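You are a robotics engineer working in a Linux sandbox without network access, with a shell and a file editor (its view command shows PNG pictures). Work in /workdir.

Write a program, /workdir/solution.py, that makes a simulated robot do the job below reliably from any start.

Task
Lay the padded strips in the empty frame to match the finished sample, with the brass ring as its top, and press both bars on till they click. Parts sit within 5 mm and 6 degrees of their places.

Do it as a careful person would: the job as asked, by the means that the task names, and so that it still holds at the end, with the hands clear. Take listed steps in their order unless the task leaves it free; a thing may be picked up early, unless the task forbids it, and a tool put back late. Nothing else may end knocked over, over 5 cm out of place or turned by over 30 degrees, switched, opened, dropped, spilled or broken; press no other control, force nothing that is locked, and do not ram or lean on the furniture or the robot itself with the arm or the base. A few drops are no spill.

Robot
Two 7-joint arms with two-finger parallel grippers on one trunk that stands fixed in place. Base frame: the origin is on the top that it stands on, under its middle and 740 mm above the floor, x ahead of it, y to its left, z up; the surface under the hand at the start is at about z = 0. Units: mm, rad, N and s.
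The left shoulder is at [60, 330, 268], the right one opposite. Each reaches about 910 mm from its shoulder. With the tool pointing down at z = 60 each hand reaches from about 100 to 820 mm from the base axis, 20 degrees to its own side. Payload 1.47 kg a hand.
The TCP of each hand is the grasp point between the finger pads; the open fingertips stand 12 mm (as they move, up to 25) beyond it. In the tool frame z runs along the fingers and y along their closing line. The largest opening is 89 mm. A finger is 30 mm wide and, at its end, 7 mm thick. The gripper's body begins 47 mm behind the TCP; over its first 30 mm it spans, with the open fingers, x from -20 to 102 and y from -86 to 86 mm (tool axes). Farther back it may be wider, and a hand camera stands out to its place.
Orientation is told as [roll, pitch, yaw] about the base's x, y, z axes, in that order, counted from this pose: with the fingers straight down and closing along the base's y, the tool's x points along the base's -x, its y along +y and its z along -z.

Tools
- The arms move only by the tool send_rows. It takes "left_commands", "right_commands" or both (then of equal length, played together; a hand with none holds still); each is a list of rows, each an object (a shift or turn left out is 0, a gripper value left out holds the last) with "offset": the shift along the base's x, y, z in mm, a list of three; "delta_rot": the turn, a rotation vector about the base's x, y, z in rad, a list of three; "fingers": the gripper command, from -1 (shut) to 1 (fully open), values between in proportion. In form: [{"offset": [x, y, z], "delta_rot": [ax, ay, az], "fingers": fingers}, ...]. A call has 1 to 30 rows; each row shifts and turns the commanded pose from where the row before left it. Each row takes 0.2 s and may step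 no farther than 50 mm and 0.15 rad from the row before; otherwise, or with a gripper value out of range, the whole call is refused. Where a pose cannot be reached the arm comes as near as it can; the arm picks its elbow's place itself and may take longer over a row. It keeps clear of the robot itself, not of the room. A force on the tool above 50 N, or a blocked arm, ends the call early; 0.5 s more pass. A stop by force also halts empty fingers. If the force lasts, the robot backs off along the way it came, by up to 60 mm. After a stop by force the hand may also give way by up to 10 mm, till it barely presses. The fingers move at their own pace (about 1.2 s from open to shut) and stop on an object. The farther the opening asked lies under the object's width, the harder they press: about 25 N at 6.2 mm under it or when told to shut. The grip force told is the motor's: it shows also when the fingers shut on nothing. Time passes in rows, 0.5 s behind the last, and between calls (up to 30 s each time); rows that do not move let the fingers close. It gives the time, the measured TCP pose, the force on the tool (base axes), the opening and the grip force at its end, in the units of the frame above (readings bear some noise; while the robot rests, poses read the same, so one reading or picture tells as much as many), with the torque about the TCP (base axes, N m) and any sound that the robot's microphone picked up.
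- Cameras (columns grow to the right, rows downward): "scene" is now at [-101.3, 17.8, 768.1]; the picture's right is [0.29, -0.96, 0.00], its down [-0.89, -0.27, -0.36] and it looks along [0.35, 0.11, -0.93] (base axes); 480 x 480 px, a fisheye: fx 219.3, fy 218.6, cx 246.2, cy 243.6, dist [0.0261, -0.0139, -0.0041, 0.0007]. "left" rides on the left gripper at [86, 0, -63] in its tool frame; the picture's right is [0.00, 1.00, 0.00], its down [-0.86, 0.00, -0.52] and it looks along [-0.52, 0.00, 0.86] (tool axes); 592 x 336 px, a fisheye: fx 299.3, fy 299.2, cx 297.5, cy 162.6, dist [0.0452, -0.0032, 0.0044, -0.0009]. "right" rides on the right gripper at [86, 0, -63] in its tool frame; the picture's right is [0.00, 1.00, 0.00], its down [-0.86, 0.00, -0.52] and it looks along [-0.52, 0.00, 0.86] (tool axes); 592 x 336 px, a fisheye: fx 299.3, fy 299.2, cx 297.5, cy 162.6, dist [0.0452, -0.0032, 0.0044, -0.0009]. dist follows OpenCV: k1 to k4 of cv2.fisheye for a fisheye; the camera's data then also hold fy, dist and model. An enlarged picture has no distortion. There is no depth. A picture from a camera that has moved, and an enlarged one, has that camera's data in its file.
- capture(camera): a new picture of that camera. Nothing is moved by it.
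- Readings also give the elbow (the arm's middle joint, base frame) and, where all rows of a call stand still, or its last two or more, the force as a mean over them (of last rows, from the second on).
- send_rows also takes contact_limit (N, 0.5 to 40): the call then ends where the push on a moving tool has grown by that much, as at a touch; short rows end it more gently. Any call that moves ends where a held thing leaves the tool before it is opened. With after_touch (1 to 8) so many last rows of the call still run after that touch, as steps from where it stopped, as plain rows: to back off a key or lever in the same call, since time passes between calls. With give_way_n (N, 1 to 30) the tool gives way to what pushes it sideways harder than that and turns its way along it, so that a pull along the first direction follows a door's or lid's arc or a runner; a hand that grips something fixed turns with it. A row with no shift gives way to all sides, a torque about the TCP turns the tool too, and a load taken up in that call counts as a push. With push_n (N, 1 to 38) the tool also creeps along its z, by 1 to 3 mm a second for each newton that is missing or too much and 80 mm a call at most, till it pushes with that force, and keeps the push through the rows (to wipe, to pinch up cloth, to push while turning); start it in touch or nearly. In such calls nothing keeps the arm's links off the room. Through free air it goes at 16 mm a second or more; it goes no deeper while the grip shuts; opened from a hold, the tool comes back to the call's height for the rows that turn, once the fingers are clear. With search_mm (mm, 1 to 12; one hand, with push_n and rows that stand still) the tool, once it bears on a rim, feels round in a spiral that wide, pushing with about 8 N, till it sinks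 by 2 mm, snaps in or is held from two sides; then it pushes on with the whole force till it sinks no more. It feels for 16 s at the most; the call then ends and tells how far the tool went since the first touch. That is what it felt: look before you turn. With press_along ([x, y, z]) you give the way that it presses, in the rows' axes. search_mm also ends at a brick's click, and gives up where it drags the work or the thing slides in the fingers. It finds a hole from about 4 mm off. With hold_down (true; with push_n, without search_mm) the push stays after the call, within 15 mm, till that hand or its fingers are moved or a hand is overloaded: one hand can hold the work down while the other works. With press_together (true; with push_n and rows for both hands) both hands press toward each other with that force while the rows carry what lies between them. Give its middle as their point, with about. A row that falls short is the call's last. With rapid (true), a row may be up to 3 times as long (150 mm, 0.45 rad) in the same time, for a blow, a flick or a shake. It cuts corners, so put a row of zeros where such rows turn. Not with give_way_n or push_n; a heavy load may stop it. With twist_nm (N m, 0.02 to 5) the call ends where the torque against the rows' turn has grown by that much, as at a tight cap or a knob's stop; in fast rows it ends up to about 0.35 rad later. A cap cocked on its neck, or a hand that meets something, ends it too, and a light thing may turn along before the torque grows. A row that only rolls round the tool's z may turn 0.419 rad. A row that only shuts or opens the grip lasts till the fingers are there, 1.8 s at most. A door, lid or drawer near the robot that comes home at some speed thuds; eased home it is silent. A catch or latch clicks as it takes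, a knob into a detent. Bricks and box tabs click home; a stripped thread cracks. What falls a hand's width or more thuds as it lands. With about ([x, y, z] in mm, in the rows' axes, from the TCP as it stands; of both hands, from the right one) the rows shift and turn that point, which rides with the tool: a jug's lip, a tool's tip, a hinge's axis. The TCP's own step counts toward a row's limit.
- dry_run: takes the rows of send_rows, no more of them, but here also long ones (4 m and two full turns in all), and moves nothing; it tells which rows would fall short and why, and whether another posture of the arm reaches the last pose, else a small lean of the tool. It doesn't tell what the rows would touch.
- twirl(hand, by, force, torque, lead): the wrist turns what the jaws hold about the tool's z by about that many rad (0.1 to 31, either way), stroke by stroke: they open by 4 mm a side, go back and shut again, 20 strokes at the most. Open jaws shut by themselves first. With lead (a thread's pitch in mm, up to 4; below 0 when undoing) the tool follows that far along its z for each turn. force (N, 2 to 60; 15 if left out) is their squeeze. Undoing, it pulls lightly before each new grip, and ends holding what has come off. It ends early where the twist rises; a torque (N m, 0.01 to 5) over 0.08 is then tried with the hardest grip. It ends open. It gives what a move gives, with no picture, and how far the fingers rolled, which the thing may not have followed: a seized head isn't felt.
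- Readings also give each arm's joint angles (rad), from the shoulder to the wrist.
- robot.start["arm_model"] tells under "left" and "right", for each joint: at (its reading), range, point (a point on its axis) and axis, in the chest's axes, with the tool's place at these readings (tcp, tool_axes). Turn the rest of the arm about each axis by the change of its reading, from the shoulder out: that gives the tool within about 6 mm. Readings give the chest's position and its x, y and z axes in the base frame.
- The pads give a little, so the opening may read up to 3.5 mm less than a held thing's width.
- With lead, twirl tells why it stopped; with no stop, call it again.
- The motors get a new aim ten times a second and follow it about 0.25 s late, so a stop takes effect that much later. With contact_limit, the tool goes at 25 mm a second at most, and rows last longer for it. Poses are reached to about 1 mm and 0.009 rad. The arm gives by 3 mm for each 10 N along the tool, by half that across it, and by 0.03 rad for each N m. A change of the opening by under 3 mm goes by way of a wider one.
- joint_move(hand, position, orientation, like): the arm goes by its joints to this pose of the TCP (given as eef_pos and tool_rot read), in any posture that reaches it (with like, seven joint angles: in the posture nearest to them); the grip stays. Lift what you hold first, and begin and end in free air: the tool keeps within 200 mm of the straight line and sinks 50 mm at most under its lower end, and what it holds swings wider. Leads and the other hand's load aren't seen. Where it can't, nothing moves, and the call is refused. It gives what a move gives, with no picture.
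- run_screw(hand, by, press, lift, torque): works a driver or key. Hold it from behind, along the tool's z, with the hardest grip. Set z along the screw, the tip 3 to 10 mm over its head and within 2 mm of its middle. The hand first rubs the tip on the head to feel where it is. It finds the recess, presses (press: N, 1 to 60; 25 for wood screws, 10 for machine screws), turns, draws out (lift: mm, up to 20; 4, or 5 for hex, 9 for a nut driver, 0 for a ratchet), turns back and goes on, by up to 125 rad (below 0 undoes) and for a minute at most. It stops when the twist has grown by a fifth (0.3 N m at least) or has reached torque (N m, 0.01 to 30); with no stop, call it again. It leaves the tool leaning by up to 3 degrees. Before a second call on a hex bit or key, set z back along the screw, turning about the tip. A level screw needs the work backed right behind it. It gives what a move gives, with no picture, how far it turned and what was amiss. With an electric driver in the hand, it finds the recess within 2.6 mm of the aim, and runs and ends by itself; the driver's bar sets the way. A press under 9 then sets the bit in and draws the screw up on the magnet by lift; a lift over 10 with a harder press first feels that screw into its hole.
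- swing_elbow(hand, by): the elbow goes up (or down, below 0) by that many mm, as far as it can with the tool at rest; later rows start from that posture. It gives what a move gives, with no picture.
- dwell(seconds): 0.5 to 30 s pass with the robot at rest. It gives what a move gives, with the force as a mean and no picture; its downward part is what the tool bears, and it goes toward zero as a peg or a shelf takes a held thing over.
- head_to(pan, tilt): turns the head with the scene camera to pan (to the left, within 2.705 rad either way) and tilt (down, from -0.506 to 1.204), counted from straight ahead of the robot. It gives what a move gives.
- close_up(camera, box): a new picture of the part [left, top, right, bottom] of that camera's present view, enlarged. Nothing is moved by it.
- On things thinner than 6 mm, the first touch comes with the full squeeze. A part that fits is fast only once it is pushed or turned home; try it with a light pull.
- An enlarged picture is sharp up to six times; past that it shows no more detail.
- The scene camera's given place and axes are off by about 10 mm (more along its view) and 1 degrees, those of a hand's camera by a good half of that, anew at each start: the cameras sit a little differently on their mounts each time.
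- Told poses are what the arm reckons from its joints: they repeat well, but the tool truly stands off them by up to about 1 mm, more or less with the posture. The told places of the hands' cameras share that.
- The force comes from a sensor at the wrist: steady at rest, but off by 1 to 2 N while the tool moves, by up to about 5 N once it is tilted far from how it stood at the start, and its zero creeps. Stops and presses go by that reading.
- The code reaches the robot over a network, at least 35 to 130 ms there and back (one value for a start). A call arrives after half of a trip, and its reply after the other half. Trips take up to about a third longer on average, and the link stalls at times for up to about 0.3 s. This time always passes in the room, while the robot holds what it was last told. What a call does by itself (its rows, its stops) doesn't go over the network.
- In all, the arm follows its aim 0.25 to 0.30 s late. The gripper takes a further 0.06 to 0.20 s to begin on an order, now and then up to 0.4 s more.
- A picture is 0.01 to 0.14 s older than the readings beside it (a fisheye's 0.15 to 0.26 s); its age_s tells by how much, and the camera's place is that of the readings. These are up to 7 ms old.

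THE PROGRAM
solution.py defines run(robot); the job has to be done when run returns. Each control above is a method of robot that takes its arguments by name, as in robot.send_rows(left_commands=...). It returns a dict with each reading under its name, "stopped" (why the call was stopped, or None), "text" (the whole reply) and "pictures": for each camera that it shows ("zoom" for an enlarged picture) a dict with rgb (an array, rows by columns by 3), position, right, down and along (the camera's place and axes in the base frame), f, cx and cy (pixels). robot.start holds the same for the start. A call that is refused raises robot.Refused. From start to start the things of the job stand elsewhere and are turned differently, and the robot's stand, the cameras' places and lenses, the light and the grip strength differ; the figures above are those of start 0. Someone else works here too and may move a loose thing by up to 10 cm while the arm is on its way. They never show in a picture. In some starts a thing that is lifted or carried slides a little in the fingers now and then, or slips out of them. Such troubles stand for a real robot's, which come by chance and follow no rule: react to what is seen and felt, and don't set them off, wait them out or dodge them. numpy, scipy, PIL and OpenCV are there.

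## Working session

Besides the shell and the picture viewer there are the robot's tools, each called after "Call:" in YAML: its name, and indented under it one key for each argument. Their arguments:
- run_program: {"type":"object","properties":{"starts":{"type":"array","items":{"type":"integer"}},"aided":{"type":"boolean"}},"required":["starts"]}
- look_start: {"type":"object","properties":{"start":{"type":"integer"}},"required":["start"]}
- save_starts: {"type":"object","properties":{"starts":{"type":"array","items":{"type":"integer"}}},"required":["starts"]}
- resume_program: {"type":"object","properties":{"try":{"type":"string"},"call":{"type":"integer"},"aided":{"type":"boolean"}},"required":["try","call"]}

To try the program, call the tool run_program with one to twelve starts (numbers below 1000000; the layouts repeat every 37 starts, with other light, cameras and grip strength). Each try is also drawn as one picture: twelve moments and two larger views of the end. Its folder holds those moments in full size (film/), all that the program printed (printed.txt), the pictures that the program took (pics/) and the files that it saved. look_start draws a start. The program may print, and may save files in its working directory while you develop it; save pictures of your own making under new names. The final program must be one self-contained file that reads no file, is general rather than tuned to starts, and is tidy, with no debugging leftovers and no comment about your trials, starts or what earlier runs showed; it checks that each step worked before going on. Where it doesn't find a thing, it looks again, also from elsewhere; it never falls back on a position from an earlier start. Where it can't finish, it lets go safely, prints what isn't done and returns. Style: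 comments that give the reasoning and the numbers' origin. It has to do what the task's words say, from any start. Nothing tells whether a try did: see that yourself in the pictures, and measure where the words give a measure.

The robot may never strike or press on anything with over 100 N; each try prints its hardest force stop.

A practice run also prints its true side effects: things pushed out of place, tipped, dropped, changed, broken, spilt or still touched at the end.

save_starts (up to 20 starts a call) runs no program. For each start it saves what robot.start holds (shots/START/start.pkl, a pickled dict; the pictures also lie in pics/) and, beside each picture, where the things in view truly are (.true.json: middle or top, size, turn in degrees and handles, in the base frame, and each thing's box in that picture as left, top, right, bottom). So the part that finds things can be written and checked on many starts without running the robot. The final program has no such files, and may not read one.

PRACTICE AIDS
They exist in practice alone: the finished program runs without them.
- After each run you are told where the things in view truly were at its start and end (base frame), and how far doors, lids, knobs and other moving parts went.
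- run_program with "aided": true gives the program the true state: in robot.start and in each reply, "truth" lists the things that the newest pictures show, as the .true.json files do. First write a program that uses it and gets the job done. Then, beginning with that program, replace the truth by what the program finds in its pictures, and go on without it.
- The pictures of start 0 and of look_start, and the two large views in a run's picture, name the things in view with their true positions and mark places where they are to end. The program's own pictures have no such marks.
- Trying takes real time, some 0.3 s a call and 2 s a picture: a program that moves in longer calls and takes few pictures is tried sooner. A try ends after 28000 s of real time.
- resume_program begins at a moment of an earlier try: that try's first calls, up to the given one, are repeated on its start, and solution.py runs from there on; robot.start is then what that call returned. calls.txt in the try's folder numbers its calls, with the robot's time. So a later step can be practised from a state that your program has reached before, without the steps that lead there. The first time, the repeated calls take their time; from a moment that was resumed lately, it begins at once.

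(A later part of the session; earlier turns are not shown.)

```bash
cd /workdir && cat src/a_base.py src/b_arm.py
```

```text
"""Lays a log-cabin patchwork of padded strips in a frame and presses its two bars on.

Units are mm, rad, N and s; places are in the robot's base frame unless a name says otherwise.

The frame has about a millimetre of play, while the arm stops up to a millimetre off its aim.
So no strip is aimed straight into its slot: each is held by its top edge, lowered a little
off its place, slid against what already lies there, and only then let go.
"""
import copy
import itertools
from dataclasses import dataclass, replace

import cv2
import numpy as np
from scipy.ndimage import gaussian_filter
from scipy.optimize import linear_sum_assignment, minimize
from scipy.sparse.csgraph import dijkstra
from scipy.spatial.transform import Rotation
from scipy.stats import theilslopes

X, Y, Z = np.eye(3)
HANDS = ("left", "right")

# The tool's axes with the fingers straight down and no turn, as the task defines them.
DOWN = np.diag([-1.0, 1.0, -1.0])


class Trouble(Exception):
    """A step didn't work; the caller looks again and tries another way."""


class Refusal(Trouble):
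    """A move wasn't begun: the robot refused the call, or there is no free way."""


# A picture that shows next to nothing can also leave a fit without anything to go by.
FAILURES = (Trouble, ValueError, IndexError, cv2.error)


# ---------------------------------------------------------------------------- geometry

def turn(axis, angle):
    """The rotation matrix about a unit axis."""
    return cv2.Rodrigues(np.asarray(axis, float) * angle)[0]


def rotvec(R):
    return Rotation.from_matrix(R).as_rotvec()


def unit(v):
    return v / np.linalg.norm(v, axis=-1, keepdims=True)


def axes_of(along, up):
    """The axes whose x and z are these."""
    return np.array([along, np.cross(up, along), up]).T


def wrap(angle):
    return (angle + np.pi) % (2 * np.pi) - np.pi


class Pose:
    """A place p and axes R (as columns)."""

    def __init__(self, p=(0, 0, 0), R=None):
        self.p = np.array(p, float)
        self.R = np.eye(3) if R is None else np.array(R, float)

    @staticmethod
    def flat(x, y, z, yaw):
        return Pose((x, y, z), turn(Z, yaw))

    def __matmul__(self, other):
        return Pose(self(other.p), self.R @ other.R)

    def __call__(self, points):
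        return np.asarray(points, float) @ self.R.T + self.p

    def inv(self):
        return Pose(-self.R.T @ self.p, self.R.T)

    def shifted(self, by):
        return Pose(self.p + by, self.R)

    def nudged(self, six):
        """Shifted along and turned about its own axes."""
        return self @ Pose(six[:3], turn(six[3:], 1.0))

    @property
    def yaw(self):
        return np.arctan2(self.R[1, 0], self.R[0, 0])

    def level(self):
        """At the same place with z straight up; x runs as before or, if it stood up, as y did."""
        along = self.R[:, int(abs(self.R[2, 0]) > 0.7)]
        return Pose.flat(*self.p, np.arctan2(along[1], along[0]))


def box_points(low, high, count=2):
    """A grid through a box; with count 2, its corners."""
    return np.array(list(itertools.product(*np.linspace(low, high, count).T)))


# Directions all round, which stand for a ball's surface.
BALL = unit(box_points((-1, -1, -1), (1, 1, 1), 4))
# The same for the eighth of a ball that rounds a corner.
ROUNDING = unit(np.vstack([np.eye(3), [(1, 1, 1)], *itertools.permutations((0.87, 0.5, 0))]))


def box_distance(points, low, high):
    """Signed distance of points from a box that lies along their axes."""
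    d = np.maximum(np.subtract(low, points), np.subtract(points, high))
    return np.linalg.norm(np.maximum(d, 0), axis=-1) + np.minimum(d.max(-1), 0)


def skin(low, high, radius, count=900):
    """Points all over a rounded box, their normals, and the area that each stands for."""
    size, points, areas = high - low, [], []
    # They are crowded on and toward the ends, as only those tell the place along the box.
    shares, crowding = (4, 1, 1) / size, 0.6 * (size[0] > 60)
    for axis, side in itertools.product(range(3), (0, 1)):
        k = np.arange(int(count * shares[axis] / shares.sum() / 2))
        # Steps of the golden ratio spread any number of points evenly.
        p = np.insert(np.stack([(k + 0.5) / len(k), (k * 0.618034 + 0.3) % 1], 1), axis, side, 1)
        t, pull = np.pi * (2 * p[:, 0] - 1), crowding * (axis > 0)
        p[:, 0] += pull * np.sin(t) / (2 * np.pi)
        points.append(low + p * size)
        areas.append(size.prod() / size[axis] / len(k) * (1 + pull * np.cos(t)))
    points = np.vstack(points)
    core = np.clip(points, low + radius, high - radius)
    normals = unit(points - core)
    areas = np.concatenate(areas) * radius ** 2 / ((points - core) ** 2).sum(1)
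    return [a.astype(np.float32) for a in (core + radius * normals, normals, areas)]


def solve(residuals, x, spread, rounds=3, noise=0.5):
    """Gauss-Newton from x that heeds little what lies far out (Cauchy weights).

    Each unknown is believed to lie within its spread of zero. Errors along an edge go
    together, so all the points count only as much as 40 independent ones would.
    """
    x, spread = np.array(x, float), np.asarray(spread, float)
    for _ in range(rounds):
        r = residuals(x)
        J = np.stack([(residuals(x + step) - r) / 1e-3 for step in np.diag(spread * 1e-3)], 1)
        scale = max(noise, np.median(np.abs(r))) * 2
        w = 40 / len(r) / noise ** 2 / (1 + (r / scale) ** 2)
        x -= spread * np.linalg.solve(J.T * w @ J + np.eye(len(x)), J.T * w @ r + x / spread)
    return x


# ---------------------------------------------------------------------------- the parts

# Sizes measured on the parts; heights count from the table.
WIDE, HIGH, SQUARE = 20.0, 18.0, 32.0   # a strip's width and height; the middle patch's side
PLATE, INSET = 1.5, 2.0                 # its backing's thickness, and how far that stands back
FLOOR, RAIL, TRAY = 6.0, 14.0, 8.0      # the frame's felt, the top of its rails, a tray's top
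INNER, OUTER = 96.5, 112.2              # half the frame's width inside and outside its rails
RING = 126.0                            # from the frame's middle to the ring's
PEG_ALONG, PEG_ACROSS = 82.0, 104.5     # the four pegs, on the ring's rail and the one opposite
PEG = 8.0                               # how far they stand up from the rails
BAR = (225.0, 26.0, 18.0)               # a bar's length, its cap's width, its height
STEM, CAP = 14.4, 6.0                   # the width of a bar's stem and its cap's thickness
EASEL, LEAN = 126.0, 0.49               # how high the sample's middle is; how far it leans back
CLUTTER = 36.0                          # nothing loose on the table stands higher


class Part:
    """A strip or a bar. Its own x runs along it, its z toward its padded face or cap."""

    def __init__(self, colour, size, slot):
        self.colour, self.size, self.slot = colour, np.array(size, float), slot
        self.half = self.size / 2
        self.is_bar, self.is_square = colour == "brown", bool(size[0] == size[1])
        self.pose = None       # where it was last seen
        self.done = self.clicked = False
        self.mirages = []      # places where a closer look showed something else or nothing
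        self.eyes = []         # where the hands' cameras have looked at it from
        self.searched = 1.0    # for each place, the chance that a search there has missed it
        self.failed = []       # grasps that the arm didn't get into
        self.doubted = []      # places where its views disagreed or the fingers found nothing
        self.put = []          # where it has been put down; if that is needed again, not there
        self.misfits = 0       # how often it didn't go into its place
        self.pushes = 0        # how often it was found lying almost in its place
        self.doubts = 0        # how often a look at it wasn't believed; each makes the next milder
        self.misgrips = 0      # how often in a row the fingers found another width than they should
        self.fell = False      # it may lie any way up
        self.felt = None       # the width that a grip found instead of the one expected
        self.facing = np.zeros(2)   # where its face should look, if it was tipped onto its side
        # Each is a rounded body on a plain foot: the cap on the stem, the pad on the backing.
        x, y, z = self.half
        if self.is_bar:
            self.waist, radius, foot = z - CAP, 1.5, (x - 1, STEM / 2)
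        else:
            self.waist, radius, foot = PLATE - z, 3.0, (x - INSET, y - INSET)
        self.foot = box_points((-foot[0], -foot[1], -z), (*foot, self.waist))
        core = box_points((radius - x, radius - y, self.waist + radius), self.half - radius)
        signs = box_points((-1, -1, -1), (1, 1, 1))
        self.body = (core[:, None] + radius * signs[:, None] * ROUNDING).reshape(-1, 3)
        # The turns about its length in which it can rest; a bar's side leans on cap and stem.
        side = np.pi / 2 - self.is_bar * np.arctan2(y - foot[1], 2 * z - CAP + radius / 2)
        self.rolls = [turn(X, angle) for angle in (0, side, -side, np.pi)]
        self.skin = skin(Z * PLATE * (not self.is_bar) - self.half, self.half, radius)

    def __str__(self):
        return "a bar" if self.is_bar else f"the {self.colour} piece of {self.size[0]:.0f} mm"

    def below(self, R):
        """How far its lowest point lies under its middle when its axes are R."""
        return -(np.vstack([self.body, self.foot]) @ R[2]).min()

    def resting(self, x, y, R, ground):
        """Its pose with the axes R when it rests on the ground."""
        return Pose((x, y, ground + self.below(R)), R)

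    def width(self, R):
        """What the fingers span: its sides or, if those are up and down, its face and backing."""
        if np.abs(R[2]).argmax() < 2:
            return self.size[2]
        return STEM if self.is_bar and R[2, 2] < 0 else self.size[1]

    def footprint(self):
        """A level pose where it lies, and half its extent along those axes."""
        level = self.pose.level()
        return level, np.abs(level.R.T @ self.pose.R) @ self.half


def kind(part):
    """White and cream pass into each other with the light; their lengths tell them apart."""
    return "white" if part.colour == "cream" else part.colour


def upright(pose):
    return pose.R[2, 2] > 0.75


# ---------------------------------------------------------------------------- the arms

# Straight up, an arm is out of the other's way and hides little from the scene camera.
PARKED = np.array([0.8, -0.1, 0.0, 0.6, 0.0, 0.5, 0.0])

# The links as chains of balls, read off pictures of the arm standing straight up:
# the joint that carries it, from, to (from the shoulder, y toward the other arm) and radius.
LINKS = [(1, (0, 0, 0), (0, 10, 0), 55), (2, (0, 75, 0), (0, 60, 100), 52),
         (2, (0, 60, 100), (0, 0, 170), 50), (3, (0, 0, 170), (52, 0, 293), 52),
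         (4, (52, -70, 293), (-25, -65, 320), 48), (4, (-25, -65, 320), (-25, -30, 430), 46),
         (4, (-25, -30, 430), (-25, 0, 500), 46), (5, (-25, 0, 500), (-25, -10, 635), 45),
         (5, (-25, -10, 635), (-25, -50, 635), 45), (6, (-25, 0, 635), (-101, 0, 635), 45),
         (6, (-101, 0, 635), (-101, 0, 740), 42)]


def chain(a, b, radius):
    """Balls (x, y, z, radius) along a line, no farther apart than their radius."""
    count = int(np.linalg.norm(np.subtract(b, a)) / radius) + 2
    return np.linspace((*a, radius), (*b, radius), count)


# The scene camera's pole, with its foot and the bracket above that.
POLE = np.vstack([chain((0, 0, 5), (0, 0, 30), 48), chain((0, 0, 60), (0, 0, 100), 30),
                  chain((-50, 0, 102), (45, 0, 102), 26), chain((0, 0, 120), (-130, 0, 760), 22)])


NO_LOAD = np.zeros((0, 4))
CAMERA = np.array([86.0, 0, -63])   # a hand camera's place in the tool's axes


def fingertip(opening):
    """How far the tips stand beyond the TCP: each finger swings on a link of 55 mm."""
    return np.sqrt(55 ** 2 - ((opening - 18) / 2) ** 2) - 30.04


def straight_down(tool):
    """The tool's axes if it pointed straight down with its fingers closing the same way."""
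    return turn(Z, np.arctan2(-tool.R[0, 1], tool.R[1, 1])) @ DOWN


def hand_balls(opening):
    """The gripper with its camera as balls in the tool's axes."""
    tip, y = fingertip(opening), opening / 2
    balls = [(0, 0, -75, 35), (0, 0, -110, 40), (88, 0, -68, 18), (55, 0, -85, 20),
             (-38, 0, -90, 20)]
    for s in (1, -1):
        balls += [(x, s * (y + 3.5), tip - 3.5, 3.5) for x in (-11.5, 0, 11.5)]
        balls += [(x, s * (y + 7), tip - 24, 7) for x in (-8, 8)]
        balls += [(0, s * (y + 14), tip - 45, 14), (0, s * (y + 26), -50, 16)]
    return np.array(balls, float)


def in_sight(tool, points):
    """Which points a hand's camera shows well: within its picture and short of the fingers."""
    x, y, z = np.moveaxis(tool.inv()(points) - CAMERA, -1, 0)
    return (-x > 0.03 * z) & (-x < 0.74 * z) & (np.abs(y) < 1.1 * z)


def ball_gaps(a, b):
    """For each set of balls in a, the least gap to any ball in b."""
    apart = np.sqrt(np.maximum((a[..., :3] ** 2).sum(-1)[..., None] + (b[:, :3] ** 2).sum(-1)
                               - 2 * a[..., :3] @ b[:, :3].T, 0))
    return (apart - a[..., 3:] - b[:, 3]).min((-1, -2))


def box_gaps(balls, boxes):
    """For each set of balls, the least gap to any of the boxes (pose, low, high)."""
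    gaps = [(box_distance(pose.inv()(balls[..., :3]), low, high) - balls[..., 3]).min(-1)
            for pose, low, high in boxes]
    return np.min(gaps + [np.full(balls.shape[:-2], 1e3)], 0)


class Arm:
    """One arm: what it can reach, what it would meet, and its moves."""

    def __init__(self, robot, hand, readings, furniture):
        self.robot, self.hand, self.readings, self.furniture = robot, hand, readings, furniture
        model = robot.start["arm_model"][hand]
        chest = Pose(robot.start["chest position"], np.array(robot.start["chest axes"]).T)
        self.limits = np.array(model["range"]).T
        self.points, self.axes = chest(model["point"]), unit(np.array(model["axis"]) @ chest.R.T)
        self.tcp = chest @ Pose(model["tcp"], np.array(model["tool_axes"]).T)
        # The model is told for the start's angles; move it to where all angles are zero.
        R, p = self.links(-np.array([model["at"]]))
        self.points = np.einsum("ijk,ik->ij", R[0, :7], self.points) + p[0, :7]
        self.axes = np.einsum("ijk,ik->ij", R[0, :7], self.axes)
        self.tcp = Pose(p[0, 7], R[0, 7]) @ self.tcp
        self.shoulder = self.points[0]
        inward = (1, -np.sign(self.shoulder[1]), 1)
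        chains = [chain(self.shoulder + np.multiply(a, inward),
                        self.shoulder + np.multiply(b, inward), r) for _, a, b, r in LINKS]
        self.link_balls = np.vstack(chains)
        self.link_of = np.concatenate([[link[0]] * len(c) for link, c in zip(LINKS, chains)])
        self.column = chain((*self.shoulder[:2], 45), self.shoulder, 50)
        self.foot = np.array([(*(self.shoulder * (1, 1, 0) + 50 * turn(Z, a) @ X), 14)
                              for a in np.arange(0, 2 * np.pi, np.pi / 8)])
        self.other = None
        self.mount = np.zeros(6)      # the correction of its camera's told place
        self.tip_error = 0.0          # how much farther its tips reach than the camera says
        self.load = NO_LOAD           # what it carries, as balls in the tool's axes
        self.clicks = 0               # how many the microphone has picked up during its moves
        self.aim = self.pose          # the pose last commanded; rows count from there

    @property
    def pose(self):
        R = Rotation.from_euler("xyz", self.readings[self.hand + "_tool_rot"]).as_matrix()
        return Pose(self.readings[self.hand + "_eef_pos"], R @ DOWN)

    @property
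    def q(self):
        return np.array(self.readings[self.hand + "_joint angles"])

    @property
    def opening(self):
        return float(np.clip(self.readings[self.hand + "_gripper_width"], 0, 89))

    @property
    def force(self):
        return np.array(self.readings[self.hand + "_ft_force"])

    @property
    def parked(self):
        return np.abs(self.q - PARKED)[:6].max() < 0.25

    def links(self, q):
        """How each link is turned and shifted from the zero posture, for many postures."""
        R, p = [np.tile(np.eye(3), (len(q), 1, 1))], [np.zeros((len(q), 3))]
        for point, axis, angle in zip(self.points, self.axes, q.T):
            K, angle = np.cross(np.eye(3), axis), angle[:, None, None]
            step = np.eye(3) + np.sin(angle) * K + (1 - np.cos(angle)) * (K @ K)
            p.append(p[-1] + np.einsum("nij,nj->ni", R[-1], point - step @ point))
            R.append(R[-1] @ step)
        return np.stack(R, 1), np.stack(p, 1)

    def tool_at(self, q):
        R, p = self.links(q[None])
        return Pose(p[0, 7], R[0, 7]) @ self.tcp

    def postures(self, poses):
        """Joint angles for each pose with the elbow upright, and whether they reach it well."""
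        goal_p, goal_R = np.array([t.p for t in poses]), np.array([t.R for t in poses])
        out = goal_p - 200 * goal_R[:, :, 2] - self.shoulder
        bearing = np.arctan2(out[:, 1], out[:, 0])
        yaw = np.arctan2(-goal_R[:, 0, 1], goal_R[:, 1, 1])
        q = np.tile([0, 0.3, 0, 1.8, 0, 1.0, 0], (len(poses), 1))
        q[:, 0], q[:, 6] = np.sign(self.axes[0, 2]) * np.array([bearing,
                                                                wrap(np.pi - yaw + bearing)])
        for _ in range(22):
            R, p = self.links(q)
            tcp = R[:, 7] @ self.tcp.p + p[:, 7]
            twist = np.cross(R[:, 7] @ self.tcp.R, goal_R, axis=1).sum(2) / 2
            error = np.hstack([(goal_p - tcp) / 300, twist])
            axes = np.einsum("nijk,ik->nij", R[:, :7], self.axes)
            levers = tcp[:, None] - np.einsum("nijk,ik->nij", R[:, :7], self.points) - p[:, :7]
            Jt = np.concatenate([np.cross(axes, levers) / 300, axes], 2)
            Jt[:, 2] = 0
            step = (Jt @ np.linalg.solve(Jt.transpose(0, 2, 1) @ Jt + 1e-3 * np.eye(6),
                                         error[..., None]))[..., 0]
            q += step / np.maximum(np.abs(step).max(1, keepdims=True) / 0.4, 1)
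        q[:, 6] = wrap(q[:, 6])
        # Close to a joint's end or with a straight arm, rows make the elbow swing far out.
        room = np.minimum(q - self.limits[0], self.limits[1] - q)
        return q, ((np.abs(error).max(1) < 1e-3) & (room.min(1) > 0.12) & (room[:, 6] > 0.2)
                   & (q[:, 3] > 0.62) & (np.abs(q[:, 4]) < 2))

    def balls(self, q, opening, load=None):
        """The balls of the links and those of the hand with its load, for many postures."""
        R, p = self.links(q)
        hand = np.vstack([hand_balls(opening), self.load if load is None else load])
        links = np.einsum("nijk,ik->nij", R[:, self.link_of], self.link_balls[:, :3])
        in_hand = self.tcp(hand[:, :3]) @ R[:, 7].transpose(0, 2, 1) + p[:, 7:]
        return [np.dstack([centres, np.tile(radii, (len(q), 1))]) for centres, radii in
                ((links + p[:, self.link_of], self.link_balls[:, 3]), (in_hand, hand[:, 3]))]

    def body(self, q=None):
        links, hand = self.balls((self.q if q is None else q)[None], self.opening)
        return np.vstack([self.foot, self.column, links[0], hand[0]])

    def clearance(self, q, opening, load=None):
        """The gap to the furniture and to the robot itself, with the other arm parked."""
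        links, hand = self.balls(q, opening, load)
        moving = np.concatenate([links, hand], 1)
        forearm = np.concatenate([links[:, self.link_of >= 5], hand], 1)
        # The controller keeps a hand up to 31 mm off the arms' columns, by how it is turned.
        column = np.minimum(ball_gaps(forearm, self.column), ball_gaps(moving, self.other.column))
        # Lower down it reckons with wide open fingers, and keeps those 45 mm off an arm's foot.
        foot = ball_gaps(self.balls(q, 89, NO_LOAD)[1], self.other.foot)
        # The furniture is known from the scene camera only, to about 10 mm.
        return np.min([box_gaps(moving, self.furniture) - 10, column - 31, foot - 45,
                       ball_gaps(moving, np.vstack([POLE, self.other.body(PARKED)])) - 8,
                       (links[..., 2] - links[..., 3]).min(1) - CLUTTER], 0)

    def feasible(self, poses, opening, load=None):
        q, reached = self.postures(poses)
        gaps = np.full(len(q), -1e3)
        if reached.any():
            gaps[reached] = self.clearance(q[reached], opening, load)
        return q, gaps

    def call(self, control, **arguments):
        try:
            reply = getattr(self.robot, control)(**arguments)
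        except self.robot.Refused as why:
            raise Refusal(f"{control} was refused: {why}") from None
        self.readings.update(reply)
        self.clicks += any(line.startswith("heard") and ("snap" in line or "click" in line)
                           for line in reply["text"].splitlines())
        return reply

    def move(self, *poses, opening=None, step=30.0, **options):
        """In straight lines through the poses, step mm a row; the fingers move meanwhile."""
        rows, last = [], self.aim
        for pose in poses:
            shift, twist = pose.p - last.p, rotvec(pose.R @ last.R.T)
            count = int(max(np.linalg.norm(shift) / step, np.linalg.norm(twist) / 0.1)) + 1
            rows += [{"offset": (shift / count).tolist(), "delta_rot": (twist / count).tolist()}
                     for _ in range(count)]
            last = pose
        if opening is not None:
            rows[0]["fingers"] = opening / 44.5 - 1
        reply = self.call("send_rows", **{self.hand + "_commands": rows}, **options)
        strayed = np.linalg.norm(self.pose.p - last.p) > 4
        self.aim = self.pose if reply["stopped"] or strayed else last
        if not options and (reply["stopped"] or strayed):
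            raise Trouble(f"the {self.hand} arm fell short: {reply['stopped']}")
        return reply

    def feel(self, pose, newtons=4.0, step=4.0):
        """Slowly to the pose, stopping at a touch; tells whether it got there freely."""
        reply = self.move(pose, step=step, contact_limit=newtons)
        return not reply["stopped"] and np.linalg.norm(self.pose.p - pose.p) < 3

    def settle(self, pose, within=0.35):
        """The joints stick about a millimetre short of their aim, so it aims past by the miss."""
        rest = self.force
        for _ in range(3):
            shift, twist = pose.p - self.pose.p, rotvec(pose.R @ self.pose.R.T)
            if (max(np.abs(shift).max(), 80 * np.abs(twist).max()) < within
                    or np.linalg.norm(self.force - rest) > 5):
                break
            self.move(Pose(self.aim.p + shift, turn(twist, 1.0) @ self.aim.R))

    def grip(self, opening):
        self.call("send_rows", **{self.hand + "_commands": [{"fingers": opening / 44.5 - 1}]})

    def passable(self, a, b, margin):
        """Whether the joints can go straight from a to b, no nearer to things than at its ends."""
        q = np.linspace(a, b, int(np.abs(b - a).max() / 0.04) + 2)
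        gaps, hand = self.clearance(q, self.opening), self.balls(q, self.opening)[1]
        heights = (hand[..., 2] - hand[..., 3]).min(1)
        R, p = self.links(q)
        tcp = R[:, 7] @ self.tcp.p + p[:, 7]
        # The last two are joint_move's own bounds of 200 and 50 mm, with a margin.
        return (gaps.min() > min(margin, gaps[0], gaps[-1]) - 2
                and heights.min() > min(CLUTTER + 10, heights[0], heights[-1]) - 2
                and np.linalg.norm(tcp - np.linspace(tcp[0], tcp[-1], len(q)), axis=1).max() < 180
                and tcp[:, 2].min() > min(tcp[0, 2], tcp[-1, 2]) - 40)

    def stopovers(self, goal, many):
        """Postures above and beside the straight way to goal, to go round by."""
        straight, nodes = np.linspace(self.q, goal, 3 if many else 5), []
        for q in straight:
            out = (self.tool_at(q).p - self.shoulder) * (1, 1, 0)
            spots = [out, 380 * unit(out)]
            if many:
                # Drawn in or swung aside, a long part has room to turn clear of the easel.
                spots += [270 * unit(out)] + [0.85 * turn(Z, a) @ out for a in (0.3, -0.3)]
            found, reached = self.postures([
                Pose.flat(*(self.shoulder + spot)[:2], z, np.pi + np.arctan2(spot[1], spot[0]))
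                @ Pose(R=DOWN) for spot in spots for z in (125, 210, 360)])
            nodes += [(*posture[:6], wrist) for posture in found[reached]
                      for wrist in (straight[:, 6] if many else q[6:])]
        nodes = np.array([PARKED, *nodes])
        return nodes[self.clearance(nodes, self.opening) > 10]

    def route(self, goal, refused, many, margin):
        """The postures on the quickest free way to goal, or None; low ways are preferred."""
        if not refused and self.passable(self.q, goal, margin):
            return [goal]
        nodes = np.vstack([self.q, goal, self.stopovers(goal, many)])
        heights = np.array([self.tool_at(n).p[2] for n in nodes])
        # Seconds at 0.8 rad/s and one for each stop; a dropped part falls less from a low way.
        cost = np.abs(nodes[:, None] - nodes).max(-1) / 0.8 + 1 + heights / 200
        for leg in refused:
            cost[np.ix_(*(np.abs(nodes - end).max(1) < 0.15 for end in leg))] = np.inf
        checked = set()
        while True:
            total, before = dijkstra(cost, indices=0, return_predecessors=True)
            if np.isinf(total[1]):
                return None
            way = [1]
            while way[0]:
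                way.insert(0, before[way[0]])
            # A blocked way is most often blocked near its ends, so those legs are tried first.
            legs = list(zip(way, way[1:]))
            for leg in legs[-1:] + legs[:-1]:
                if leg not in checked and not self.passable(*nodes[list(leg)], margin):
                    cost[leg] = np.inf
                    break
                checked.add(leg)
            else:
                return list(nodes[way[1:]])

    def joint_move(self, q, pose=None):
        pose = pose or self.tool_at(q)
        rpy = Rotation.from_matrix(pose.R @ DOWN).as_euler("xyz")
        reply = self.call("joint_move", hand=self.hand, position=pose.p.tolist(),
                          orientation=rpy.tolist(), like=q.tolist())
        self.aim = self.pose if reply["stopped"] else pose
        if reply["stopped"]:
            raise Trouble(f"the {self.hand} arm was stopped: {reply['stopped']}")

    def go(self, goal, pose=None):
        """By a free way to the posture goal; round another way where a leg is refused."""
        refused = []
        while True:
            way = (self.route(goal, refused, False, 15) or self.route(goal, refused, True, 15)
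                   or self.route(goal, refused, True, 0))
            if way is None:
                raise Refusal(f"the {self.hand} arm finds no free way")
            try:
                for k, q in enumerate(way, 1):
                    self.joint_move(q, pose if k == len(way) else None)
                return
            except Refusal:
                refused.append((self.q, q))
                note("refused", self.pose, self.tool_at(q), q=self.q * 10, to=q * 10)
                if len(refused) == 3:
                    raise

    def park(self):
        if not self.parked:
            self.go(np.append(PARKED[:6], self.q[6] / 2))

    def travel(self, pose):
        """To the pose through free air, once the other arm is out of the way."""
        self.other.park()
        q, reached = self.postures([pose])
        if not reached[0]:
            raise Trouble(f"the {self.hand} arm can't reach {pose.p.round()}")
        self.go(q[0], pose)

    def look(self):
        """A picture from the hand, without what the fingers and the robot's own body hide."""
        # A picture is up to 0.26 s old, so the arm must have stood still for that long.
        self.call("dwell", seconds=0.5)
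        view = View(self.robot.capture(camera=self.hand)["pictures"][self.hand], self.mount)
        y, tip = self.opening / 2, fingertip(self.opening)
        for s, (x, thick, back) in itertools.product((1, -1), ((16, 9, -1), (16, 19, 16),
                                                               (18, 30, 36), (20, 45, 52))):
            view.block_box(self.pose, (-x, s * (y - 0.5), -45), (x, s * (y + thick), tip - back))
        body = np.vstack([POLE, self.foot, self.column, self.other.foot, self.other.column])
        view.block_balls(body[:, :3], body[:, 3])
        return view
```

```bash
cd /workdir && cat src/c_see.py
```

```text
# ---------------------------------------------------------------------------- seeing

# Colours as log(R/G), log(B/G) and log G, less those of the table's wood in the same picture:
# that takes out each camera's cast and exposure. Measured on the parts' upper faces.
CLOTHS = {"red": (0.78, 0.30, -0.77), "orange": (0.61, -0.03, -0.41), "pink": (0.21, 0.36, -0.12),
          "yellow": (-0.02, -0.56, 0.10), "green": (-0.60, -0.13, -0.19),
          "teal": (-0.78, 0.29, -0.24), "blue": (-0.40, 0.71, -0.41),
          "cream": (-0.12, 0.13, 0.23), "white": (-0.19, 0.29, 0.36)}
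PALETTE = {**CLOTHS, "brown": (0.08, 0.07, -0.49), "wood": (0, 0, 0), "tray": (-0.22, 0.30, -0.45)}
BACKING, SHADED_BACKING = (-0.12, 0.20, 0.0), (-0.07, 0.11)
# The two pale cloths are hardly told from the backing but by their checks, this many mm apart.
CHECKS = {"white": 5.05, "cream": 6.1}
GREY = np.array(CLOTHS["white"][:2])


def colour_cost(colour, known, shade=0.35):
    """How unlike a known colour each pixel is, as minus a log likelihood.

    Shade and glare wash a colour out toward grey and change its brightness, but keep its hue,
    so the hue is held to most strictly.
    """
    strength = np.linalg.norm(known[:2] - GREY)
    u = (known[:2] - GREY) / strength if strength > 0.1 else unit(-GREY)
    a, b = colour[..., 0] - known[0], colour[..., 1] - known[1]
    along, across = 0.04 + 0.2 * strength, 0.025 + 0.05 * strength
    return (((a * u[0] + b * u[1]) / along) ** 2 + ((a * u[1] - b * u[0]) / across) ** 2
            + ((colour[..., 2] - known[2]) / shade) ** 2) / 2 + np.log(along * across)


def classify(colour):
    """For each name in the palette, how likely each pixel is to show that colour."""
    cost = np.stack([colour_cost(colour, known) for known in PALETTE.values()]).astype(np.float32)
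    odds = np.exp(cost.min(0) - cost)
    return dict(zip(PALETTE, odds / odds.sum(0)))


def sample(image, uv):
    uv = uv.astype(np.float32)
    grid = uv if uv.ndim == 3 else uv[None]
    out = cv2.remap(image, grid[..., 0], grid[..., 1], cv2.INTER_LINEAR,
                    borderMode=cv2.BORDER_REPLICATE)
    return out if uv.ndim == 3 else out[0]


class View:
    """A picture with its camera; mount corrects where the camera is told to be."""

    def __init__(self, picture, mount=np.zeros(6)):
        self.rgb = picture["rgb"].astype(np.float32)
        axes = np.stack([picture[k] for k in ("right", "down", "along")], 1)
        self.told = Pose(picture["position"], Rotation.from_matrix(axes).as_matrix())
        self.pose = self.told.nudged(mount)
        self.f = np.array([picture["f"], picture.get("fy", picture["f"])])
        self.centre = np.array([picture["cx"], picture["cy"]])
        self.dist = picture.get("dist")
        self.clear = np.ones(self.rgb.shape[:2], np.float32)
        self.clear[[0, 1, -2, -1]] = self.clear[:, [0, 1, -2, -1]] = 0
        # The added 6 keeps the grain of dark pixels from swamping their ratios.
        log = np.log(cv2.GaussianBlur(self.rgb, (0, 0), 0.8) + 6)
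        colour = np.stack([log[..., 0] - log[..., 1], log[..., 2] - log[..., 1], log[..., 1]], -1)
        self.colour = colour - self.wood(colour[::3, ::3][~self.floor()[::3, ::3]])

    def floor(self):
        """The pixels that look past the table's near edge, at a floor of another wood."""
        off = (np.dstack(np.indices(self.clear.shape)[::-1]) - self.centre) / self.f
        r = np.linalg.norm(off, axis=-1) + 1e-9
        rays = np.dstack([off, r / (r if self.dist is None else np.tan(r))]) @ self.pose.R.T
        return rays[..., 0] * self.pose.p[2] < np.minimum(rays[..., 2], 0) * self.pose.p[0]

    @staticmethod
    def wood(pixels):
        """The wood is the commonest bright colour whose blue lacks 1.5 times what its red gains."""
        a, b, light = pixels.T
        near = (b < -0.15) & (b > -0.55) & (np.abs(a + 0.65 * b) < 0.08) & (light > 4.4)
        wood = np.array([0.2, -0.3, 4.9], np.float32)
        for _ in range(3):
            if near.sum() > 100:
                wood = np.median(pixels[near], 0)
            near = (np.hypot(a - wood[0], b - wood[1]) < 0.07) & (light > 4.4)
        return wood

    def project(self, points, pose=None):
        pose = pose or self.pose
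        q = (points - pose.p) @ pose.R
        if self.dist is None:
            return self.centre + self.f * q[..., :2] / np.maximum(q[..., 2:], 1)
        r = np.hypot(q[..., 0], q[..., 1]) + 1e-9
        angle = np.arctan2(r, q[..., 2])
        bent = angle * np.polyval([*self.dist[::-1], 1], angle ** 2)
        return self.centre + self.f * q[..., :2] * (bent / r)[..., None]

    def shows(self, uv):
        return sample(self.clear, uv) > 0.9

    def pixels_per_mm(self, point):
        return self.f[0] / np.linalg.norm(point - self.pose.p)

    def covered(self, points):
        """The pixels that a convex body with these points covers."""
        mask = np.zeros(self.clear.shape, np.uint8)
        points = points[unit(points - self.pose.p) @ self.pose.R[:, 2] > 0.15]
        if len(points) > 2:
            outline = cv2.convexHull(self.project(points).round().astype(np.int32))
            cv2.fillConvexPoly(mask, outline, 1)
        return mask > 0

    def block(self, points):
        """Leaves out what a convex body with these points hides."""
        self.clear = np.where(self.covered(points), np.float32(0), self.clear)

    def block_box(self, pose, low, high):
        self.block(pose(box_points(low, high, 5)))

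    def block_balls(self, centres, radii):
        for centre, radius in zip(centres, radii):
            # The balls right at the camera stand for its own mount, which it doesn't see.
            if np.linalg.norm(centre - self.pose.p) > radius + 60:
                self.block(centre + radius * BALL)

    def edges(self, like, image, uv, normal, reach):
        """Along each normal, the point within reach pixels where like falls from 1 to 0.

        Gives these points and how clear each fall is. The colours say which edge it is; the
        image's slope there says where it is, to a part of a pixel.
        """
        t = np.arange(-np.ceil(reach) - 5, np.ceil(reach) + 5.01, 0.5)
        line = uv[:, None] + t[None, :, None] * normal[:, None]
        aside = (normal[:, ::-1] * (1, -1))[:, None]
        likes, values = (np.mean([sample(source, line + k * aside) for k in (-1.5, 0, 1.5)], 0)
                         for source in (like, image))
        total, values = np.cumsum(likes, 1), np.atleast_3d(values)
        i = np.arange(10, len(t) - 10)
        fall = (total[:, i - 1] - total[:, i - 9] - total[:, i + 8] + total[:, i]) / 8
        best = (fall * (1 - 0.3 * (t[i] / reach) ** 2)).argmax(1)
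        rows = np.arange(len(uv))
        around = values[rows[:, None], i[best][:, None] + np.arange(-5, 6)]
        slope = np.linalg.norm(around[:, 2:] - around[:, :-2], axis=-1)
        slope = np.maximum(slope - 0.5 * slope.max(1, keepdims=True), 0) + 1e-6
        found = t[i[best]] + 0.5 * slope @ np.arange(-4, 5) / slope.sum(1)
        return uv + found[:, None] * normal, fall[rows, best]


class Edges:
    """Points on a body's edges, matched with where one view shows those edges."""

    def __init__(self, view, like, image, pose, points, along, inward, reach):
        uv = view.project(pose(points))
        normal = unit(view.project(pose(points + 0.1 * along)) - uv)[:, ::-1] * (1, -1)
        inside = view.project(pose(points + 0.1 * inward)) - uv
        normal *= -np.sign((inside * normal).sum(1))[:, None]
        shown = view.shows(uv - 3 * normal) & view.shows(uv + 3 * normal)
        self.view, self.tried = view, points[shown]
        found, clear = view.edges(like, image, uv, normal, reach)
        good = shown & (clear > 0.3)
        self.points, self.found, self.normal = points[good], found[good], normal[good]

    def misses(self, pose, camera=None, stretch=1.0):
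        uv = self.view.project(pose(self.points * (stretch, 1, 1)), camera)
        return ((uv - self.found) * self.normal).sum(1)

    def support(self, pose, camera=None, stretch=1.0):
        """The share of the edges in view that were found about where the body has them."""
        allowed = max(1.5, 0.8 * self.view.pixels_per_mm(pose.p))
        close = np.exp(-(self.misses(pose, camera, stretch) / allowed) ** 2)
        return close.sum() / max(len(self.tried), 6)


def backing_stands_out(part, eye):
    return eye[2] < part.waist and not part.is_bar and part.colour not in CHECKS


def silhouette(part, eye):
    """The edges that bound a part's coloured faces as seen from eye, in its own axes.

    Gives points on them, their directions, directions into the colour, and the whole outline.
    """
    vertices = np.vstack([part.body, part.foot]) if part.is_bar else part.body
    rays = vertices - eye
    w = unit(-eye)
    u = unit(np.cross(w, np.eye(3)[np.abs(w).argmin()]))
    flat = np.stack([rays @ u, rays @ np.cross(w, u)], 1) / np.maximum(rays @ w, 1)[:, None]
    order = cv2.convexHull(flat.astype(np.float32) * 1e3, returnPoints=False).ravel()
    hull, in_body = vertices[order], order < len(part.body)
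    # A line from a bar's cap to its stem only spans the step between them.
    sides = [(a, b, -(a + b)) for a, b, real in
             zip(hull, np.roll(hull, 1, 0), in_body == np.roll(in_body, 1)) if real]
    if backing_stands_out(part, eye):
        # The grey backing is in view: the colour ends at its near edges, not at the pad's far ones.
        sides = [s for s in sides if max(s[0][2], s[1][2]) > part.waist + 3.1]
        x, y, z = part.foot[-1]
        for s in (1, -1):
            if s * eye[0] > x or not sides:
                sides.append((np.array([s * x, -y, z]), np.array([s * x, y, z]), s * X + Z))
            if s * eye[1] > y:
                sides.append((np.array([-x, s * y, z]), np.array([x, s * y, z]), s * Y + Z))
    rows = []
    for a, b, inward in sides:
        # Ends are short but alone tell the place along the part, so they are sampled closer.
        length = np.linalg.norm(b - a)
        count = int(min(length / 2, 6 + length / 8) + 0.4)
        rows += [(a + (b - a) * (k + 0.5) / count, (b - a) / length, unit(inward))
                 for k in range(count)]
    outline = np.concatenate([np.linspace(a, b, 6) for a, b in zip(hull, np.roll(hull, -1, 0))])
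    return (*np.reshape(rows or [(X, Y, Z)], (-1, 3, 3)).transpose(1, 0, 2), outline)


def own_share(colours, own, other):
    """For each of the colours, its share among the own pixels against that among the others."""
    shape = np.array([64, 64, 32])
    bins = np.clip((colours + (1.2, 1.2, 2.4)) / (0.04, 0.04, 0.13), 0, shape - 1)
    bins = np.ravel_multi_index(bins.astype(int).T, shape)

    def share(weights):
        count = np.bincount(bins, weights, shape.prod()).astype(np.float32).reshape(shape)
        return gaussian_filter(count / (count.sum() + 10), 0.75, truncate=3).ravel()[bins]

    own, other = share(own), share(other)
    return own / (own + other + 2e-5)


def own_colours(view, part, pose):
    """How much each pixel looks like the inside of the part's outline rather than its surround."""
    eye = pose.inv()(view.pose.p)
    inside = np.zeros(view.clear.shape, np.uint8)
    cv2.fillPoly(inside, [view.project(pose(silhouette(part, eye)[3])).round().astype(np.int32)], 1)
    if backing_stands_out(part, eye):
        inside[view.covered(pose(box_points(part.foot[0], part.foot[-1], 5)))] = 0
    band = max(5.0, 9 * view.pixels_per_mm(pose.p))
    away = cv2.distanceTransform(1 - inside, cv2.DIST_L2, 3)
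    near = away < 2 * band + 8
    own, other = cv2.erode(inside, np.ones((3, 3))), (away > 1.5) & (away < band)
    like = np.zeros(inside.shape, np.float32)
    like[near] = own_share(view.colour[near], (own * view.clear)[near], (other * view.clear)[near])
    return like


@dataclass
class Fit:
    pose: Pose
    length: float = 0.0
    score: float = 0.0      # the share of the part's outline or area that the views bear out
    ends: tuple = (0, 0)    # for each end, the share that is found; -1 where no view shows it


def fit_part(views, part, guess, spread, reaches, stretch=1e-4):
    """Fits the part's outline to the views, looking within each of reaches (mm) in turn.

    spread tells how far it may shift along and turn about its own axes from guess, and
    stretch by what share its length may differ.
    """
    def match(view, pose, reach):
        points, along, inward, _ = silhouette(part, pose.inv()(view.pose.p))
        return Edges(view, own_colours(view, part, pose), view.rgb, pose, points, along, inward,
                     max(2.0, reach * view.pixels_per_mm(pose.p)))

    x = np.zeros(7)
    for reach in reaches:
        matches = [match(view, guess.nudged(x[:6]), reach) for view in views]
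        if sum(len(m.points) for m in matches) < 10:
            return Fit(guess)
        x = solve(lambda y: np.concatenate([m.misses(guess.nudged(y[:6]), stretch=1 + y[6])
                                            for m in matches]), x, (*spread, stretch))
    pose = guess.nudged(x[:6])
    score = np.mean([m.support(pose, None, 1 + x[6]) for m in matches])
    # End faces lie in shade, so they are found less exactly; 4 mm still tells parts apart.
    matches, ends = [match(view, pose, 4) for view in views], []
    for side in (1, -1):
        counts = [[(side * p[:, 0] > part.half[0] - 3.2).sum() for p in (m.points, m.tried)]
                  for m in matches]
        ends.append(max([found / tried for found, tried in counts if tried >= 5], default=-1))
    return Fit(pose, part.size[0] * (1 + x[6]), score, ends)


def levelled(views, part, fit, grounds):
    """The fit held to lying flat at one of these heights, where it nearly says so already.

    An outline tells little about how a part is rolled, and the pads don't quite square it.
    A bar's is the less sure, as its stem can't be told from the shadow under its cap.
    """
    pose = fit.pose
    own_up = max([X, -X] + [roll[2] for roll in part.rolls], key=lambda up: up @ pose.R[2])
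    up, normal = np.abs(own_up).argmax(), pose.R @ own_up
    roll, height = (0.32, 6) if part.is_bar else (0.22, 4.5)
    # With one end on a tray it would rise by the tray's height or more over its length.
    rise = 0 if up == 0 else abs(pose.R[2, 0]) * part.size[0]
    if normal[2] < np.cos(roll) or rise > 0.55 * TRAY:
        return fit
    R, upward = Rotation.align_vectors([Z], [normal])[0].as_matrix() @ pose.R, np.arange(3) == up
    spread = (*np.where(upward, 0.2, 3), *np.where(upward, 0.05, 0.002))
    best = (0.7 * fit.score, fit)
    for guess in (part.resting(*pose.p[:2], R, ground) for ground in grounds):
        if abs(guess.p[2] - pose.p[2]) < height:
            flat = fit_part(views, part, guess, spread, (2.5, 1.5))
            flat.pose.p[2] = guess.p[2]
            best = max(best, (flat.score, flat), key=lambda b: b[0])
    return best[1]


class Patch:
    """What some views show of a part's colour near a level guess, taken as an area.

    Edges are exact, but a shadow or a tray's rim passes for one. An area is not so easily
    mistaken, so it finds the part and its length, and the edges only finish the fit.
    """

    def __init__(self, views, part, guess):
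        self.views, self.part, self.guess = views, part, guess
        self.maps = [np.dstack([self.likeness(view), view.clear]) for view in views]
        self.random = np.random.default_rng(0)

    def likeness(self, view):
        """From 1 to -1, how much each pixel is like what has the part's colour near the guess."""
        part, guess = self.part, self.guess
        inner, outer, near = (view.covered(guess(box_points(-part.half - by, part.half + by, 5)))
                              for by in ((4, 4, 0), (25, 20, 0), (45, 30, 0)))
        named = classify(view.colour[near])
        # A strip that fell may show its grey backing.
        pale = kind(part) == "white" or (part.fell and not part.is_bar)
        own = sum(named[name] for name in {part.colour, *CHECKS} if pale or name == part.colour)
        own, clear = own * inner[near], view.clear[near]
        like = np.full(near.shape, -1, np.float32)
        like[near] = 2 * own_share(view.colour[near], own * clear, (outer[near] - own) * clear) - 1
        # What is hidden speaks against it a little, so that a fit ends where the view does.
        like[view.clear == 0] = -0.1
        return cv2.GaussianBlur(like, (0, 0), 0.5 * view.pixels_per_mm(guess.p))

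    def weigh(self, p, R, length):
        """For many poses and lengths: the area that agrees, that in view, its agreement."""
        p, R, stretch = (a.astype(np.float32) for a in (p, R, length[:, None] / self.part.size[0]))
        sums, turned = 0, R.transpose(0, 2, 1)
        for view, image in zip(self.views, self.maps):
            points, normals, _ = self.part.skin
            facing = (unit((view.pose.p - p[0]) @ R[0] - points) * normals).sum(1) > -0.25
            points, normals, areas = (a[facing] for a in self.part.skin)
            areas = areas * np.where(np.abs(normals[:, 0]) > 0.7, 1, stretch)
            points = points * np.where(X > 0, stretch, 1)[:, None] @ turned + p[:, None]
            normals, rays = normals @ turned, view.pose.p.astype(np.float32) - points
            # Areas count as they show in the picture, or coming nearer would cost nothing.
            areas = (areas * np.maximum((unit(rays) * normals).sum(-1), 0)
                     * ((view.pose.p[2] - self.guess.p[2]) / rays[..., 2]) ** 2)
            like, clear = np.moveaxis(sample(image, view.project(points)), -1, 0)
            # The top must have the colour; a side may lie in deep shade or be the backing.
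            must = np.clip((normals[..., 2] - 0.3) / 0.55, 0.1, 1)
            terms = [np.maximum(like, like * must), clear * must, clear * must * like]
            sums = sums + (areas * terms).sum(-1)
        return sums

    def climb(self, fit, spread, rounds):
        """Improves a fit by drawing ever closer round the best quarter of 48 random changes.

        spread is that of the shifts and turns in level axes, and of the length.
        """
        level, mean, scatter = fit.pose.level().R, np.zeros(7), 0.5 * np.eye(7)

        def changed(x):
            x = x * spread
            return (fit.pose.p + x[:, :3] @ level.T,
                    Rotation.from_rotvec(x[:, 3:6] @ level.T).as_matrix() @ fit.pose.R,
                    np.maximum(fit.length + x[:, 6], 10))

        weights = np.log(12.5 / np.arange(1, 13))
        weights /= weights.sum()
        area = self.weigh(*changed(mean[None]))[1, 0] + 1
        for _ in range(rounds):
            z = self.random.standard_normal((24, 7))
            x = mean + np.vstack([0 * z[:1], z, -z]) @ np.linalg.cholesky(scatter).T
            value = self.weigh(*changed(x))[0] / area - 0.003 * (x ** 2).sum(1)
            steps = x[np.argsort(-value)[:12]] - mean
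            mean = mean + weights @ steps
            scatter = 0.25 * scatter + 0.75 * (steps.T * weights) @ steps + 1e-9 * np.eye(7)
        p, R, length = changed(mean[None])
        agreeing, in_view, agreement = self.weigh(p, R, length)[:, 0]
        return agreeing, Fit(Pose(p[0], R[0]), length[0], agreement / (in_view + 1))

    def fit(self, length):
        """The part's best pose and length; its height and slope too, given two views."""
        part, lever = self.part, max(self.part.half[0], 25)
        shapes = [np.eye(3)]
        if part.size[0] < 40:
            # So short a piece shows its direction poorly, and may as well stand on an edge.
            shapes += [turn(Y, np.pi / 2)] * (part.fell or part.is_square)
            shapes = [turn(Z, k * np.pi / 4) @ R for R in shapes for k in range(4)]
        starts = [Fit(self.guess @ Pose(R=R), length) for R in shapes]

        def slack(fit):
            """The next strip is 20 mm longer; a length that stands upright can't be told."""
            return not part.is_square and abs(fit.pose.R[2, 0]) < 0.7

        fit = max((self.climb(start, (8, 5, 0, 0, 0, 6 / lever, 12 * slack(start)), 6)
                   for start in starts), key=lambda found: found[0])[1]
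        depth, stretch = len(self.views) > 1, 8 * slack(fit)
        if part.is_bar:
            # Bars are all of one length, but the rails have their colour and would add to it.
            fit.length, stretch = part.size[0], 0
        fit = self.climb(fit, (5, 4, 7 * depth, 0, 6 / lever * depth, 3 / lever, stretch), 12)[1]
        # An end counts as seen where a view shows what lies just beyond it.
        beyond = box_points((fit.length / 2 + 2, -4, 4), (fit.length / 2 + 8, 4, 4))
        seen = [any(view.shows(view.project(fit.pose(beyond * (side, 1, 1)))).all()
                    for view in self.views) for side in (1, -1)]
        fit.ends = np.where(seen, 1, -1)
        hidden = 0 if all(seen) else max(0, part.size[0] - fit.length)
        fit.pose = fit.pose @ Pose(X * hidden * (fit.ends[1] - fit.ends[0]) / 4)
        fit.length += hidden
        return fit


def face(view, part, pose, side):
    """The colours along the middle of the padded face (side 1) or of the backing (-1), in steps
    of a millimetre, and which of them the view shows."""
    along = np.arange(4 - part.half[0], part.half[0] - 4)
    grid = np.stack(np.broadcast_arrays(along[:, None], np.arange(-3, 4), side * part.half[2]), -1)
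    uv = view.project(pose(grid))
    return sample(view.colour, uv).mean(1), view.shows(uv).all(1)


def checks(part, colours, shown):
    """How far the brightness along a face swings at the pale cloth's period, and at others."""
    light = (colours[:, 2] - gaussian_filter(colours[:, 2], 3)) * shown
    periods = np.arange(3, 12, 0.04)
    waves = np.abs(np.exp(2j * np.pi * np.arange(len(light)) / periods[:, None]) @ light)
    waves *= 2 / max(shown.sum(), 1)
    return waves[np.abs(periods / CHECKS[part.colour] - 1) < 0.04].max(), np.median(waves)


def top_agrees(view, part, pose):
    """The share of an upright part's top that looks as it should."""
    colours, shown = face(view, part, pose, 1)
    # Brightness says little here, as the hand casts its shadow.
    own, backing, wood = (colour_cost(colours, known, shade=3.0)
                          for known in (PALETTE[part.colour], BACKING, PALETTE["wood"]))
    if part.colour not in CHECKS:
        return shown @ (1.0 * (own < np.minimum(backing, wood) + 1)) / max(shown.sum(), 1)
    # Checks stand 4 to 10 times over the other periods; mere grain stays under 3.
    peak, others = checks(part, colours, shown)
    return (shown @ (1.0 * (np.minimum(own, backing) < wood + 1)) / max(shown.sum(), 1)
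            * np.interp(peak / (others + 1e-9), (2.5, 4), (0.5, 1)))


def backing_odds(view, part, pose):
    """How much likelier it is that the face where this pose has the backing is that than cloth."""
    eye = pose.inv()(view.pose.p)
    colours, shown = face(view, part, pose, -1)
    if part.is_bar or -eye[2] - part.half[2] < 0.2 * np.hypot(*eye[1:]) or shown.mean() < 0.4:
        return 1.0
    on_top = pose.R[2, 2] < -0.75
    if part.colour in CHECKS:
        # The backing swings by under 0.6 %, cloth by 1 to 2 %; on a shaded side often by less.
        return (3.0 if on_top else 1.2) / (1 + (checks(part, colours, shown)[0] / 0.006) ** 2)
    # The share of the way from the backing's colour to the cloth's.
    plain = BACKING[:2] if on_top else SHADED_BACKING
    way = np.subtract(PALETTE[part.colour][:2], plain)
    tint = (np.median(colours[shown, :2], 0) - plain) @ way / (way @ way)
    return 10 ** np.interp(tint, (0.05, 0.35), (1, -1))


def belief_in(part, R):
    """How likely the part is to lie with the axes R, from what has happened to it."""
    # Most parts lie upright, and only one that fell can lie upside down.
    belief = 1.0 if R[2, 2] > 0.75 else 0.75 if part.fell else 0.5 * (R[2, 2] > -0.75)
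    return belief * (3 ** (R[:2, 2] @ part.facing) if part.felt in (None, part.width(R)) else 0.03)


def bar_section(views, part, patch):
    """A bar's pose from the lines that the corners of its T-shaped section draw along it.

    Its outline alone looks much the same whichever way it is rolled.
    """
    y, z = part.half[1:]
    corners = np.array([(0, s * a, b) for s in (1, -1) for a, b in (
        (y - 0.4, z - 0.4), (y - 0.4, part.waist + 0.4), (STEM / 2, part.waist), (STEM / 2, -z))])
    rolls = np.array([turn(X, angle) for angle in np.arange(0, 2 * np.pi, np.pi / 30)])
    shifts = np.array([(0, a, b) for a in np.linspace(-7, 7, 29) for b in np.linspace(-9, 9, 25)])
    # Unless it leans on something it rests in one of four ways; that counts like one more line.
    nearness = rolls[:, 2] @ np.array(part.rolls)[:, 2].T
    score = (np.log([belief_in(part, patch.R @ roll) for roll in rolls])
             + 0.8 * (nearness.max(1) > np.cos(0.13)))[:, None]
    sunk = np.array([part.below(patch.R @ roll) for roll in rolls])[:, None] - patch(shifts)[:, 2]
    score = score - ((shifts / (1, 5, 7)) ** 2).sum(1) / 2 - (sunk.clip(0) / 2) ** 2 / 2
    places = (corners @ rolls.transpose(0, 2, 1))[:, None] + shifts[:, None]
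    t, along = np.arange(-32, 32, 0.25), np.arange(-60, 61, 3)[:, None, None] * X
    for view in views:
        eye = patch.inv()(view.pose.p) * (0, 1, 1)
        across = unit(np.cross(X, eye))
        uv = view.project(patch(along + t[:, None] * across))
        shown = cv2.erode(np.uint8(view.shows(uv)), np.ones((1, 9)))
        change = np.gradient(np.log(sample(view.rgb, uv) + 6), 0.25, axis=1)
        slope = np.linalg.norm((change * shown[..., None]).sum(0), axis=-1) / (shown.sum(0) + 3)
        # A peak of the slope is a line; a corner in view that draws none speaks against the pose.
        lines = np.tanh((slope - gaussian_filter(slope, 6)).clip(0) / 0.03) - 0.35
        rays = corners[:, None] + np.arange(1, 25)[:, None] * (unit(eye) @ rolls)[:, None, None]
        cap = box_distance(rays, (-1, 0.5 - y, part.waist + 0.5), (1, y - 0.5, z - 0.5))
        stem = box_distance(rays, (-1, -STEM / 2, -z), (1, STEM / 2, z - 1))
        seen = np.minimum(cap, stem).min(-1) > 0
        at = places @ across / (1 - places @ eye / (eye @ eye))
        # Corners that fall on the same line share it.
        middle = at[:, len(shifts) // 2]
        apart = middle[:, None] - middle[..., None]
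        crowd = (np.exp(-(apart / 1.5) ** 2) * seen[:, None]).sum(-1)
        score = score + (np.interp(at, t, lines) * (seen / np.maximum(crowd, 1))[:, None]).sum(-1)
    i, j = np.unravel_index(score.argmax(), score.shape)
    note("   section", patch @ Pose(shifts[j], rolls[i]), roll=wrap(i * np.pi / 30), ways=score.max(1)[[0, 11, 49, 30]], best=score.max())
    # The lines tell the roll to about a quarter of a radian.
    rests = nearness[i].max() > np.cos(0.25)
    return patch @ Pose(shifts[j], part.rolls[nearness[i].argmax()] if rests else rolls[i])


def fit_lying(views, part, patch, grounds):
    """From a patch's pose, the best fit of the edges among the ways that it can be rolled."""
    spread, found = np.array((3, 2, 2.5, 0.15, 2.5 / max(part.half[0], 25), 0.04)), []
    if part.is_bar and part.fell:
        along = fit_part(views, part, patch, spread, (3, 2, 1.5), 0.03).pose.R[:, 0]
        unrolled = Pose(patch.p, axes_of(along, unit(Z - along * along[2])))
        fit = fit_part(views, part, bar_section(views, part, unrolled),
                       spread * (1, 0.1, 0.1, 0.02, 0.1, 0.1), (3, 2, 1.5), 0.03)
        return levelled(views, part, fit, grounds)
    # A patch is put about a millimetre too high, as the shaded foot of a side hardly counts.
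    top = patch.p[2] - 1.2 + part.half @ np.abs(patch.R[2])
    for R in (patch.R @ roll for roll in part.rolls):
        belief = belief_in(part, R)
        if belief:
            guess = Pose((*patch.p[:2], top - part.below(-R)), R)
            fit = fit_part(views, part, guess, spread, (3, 2, 1.5), 0.03)
            # Nothing lies under the table.
            fit.pose.p[2] = max(fit.pose.p[2], part.below(fit.pose.R))
            fit = levelled(views, part, fit, grounds)
            odds = np.prod([backing_odds(view, part, fit.pose) for view in views])
            found.append((belief * odds * fit.score ** 2, fit))
            note("   way", fit.pose, belief=belief, odds=odds, o=fit.score)
    return max(found, key=lambda f: f[0])[1]
```

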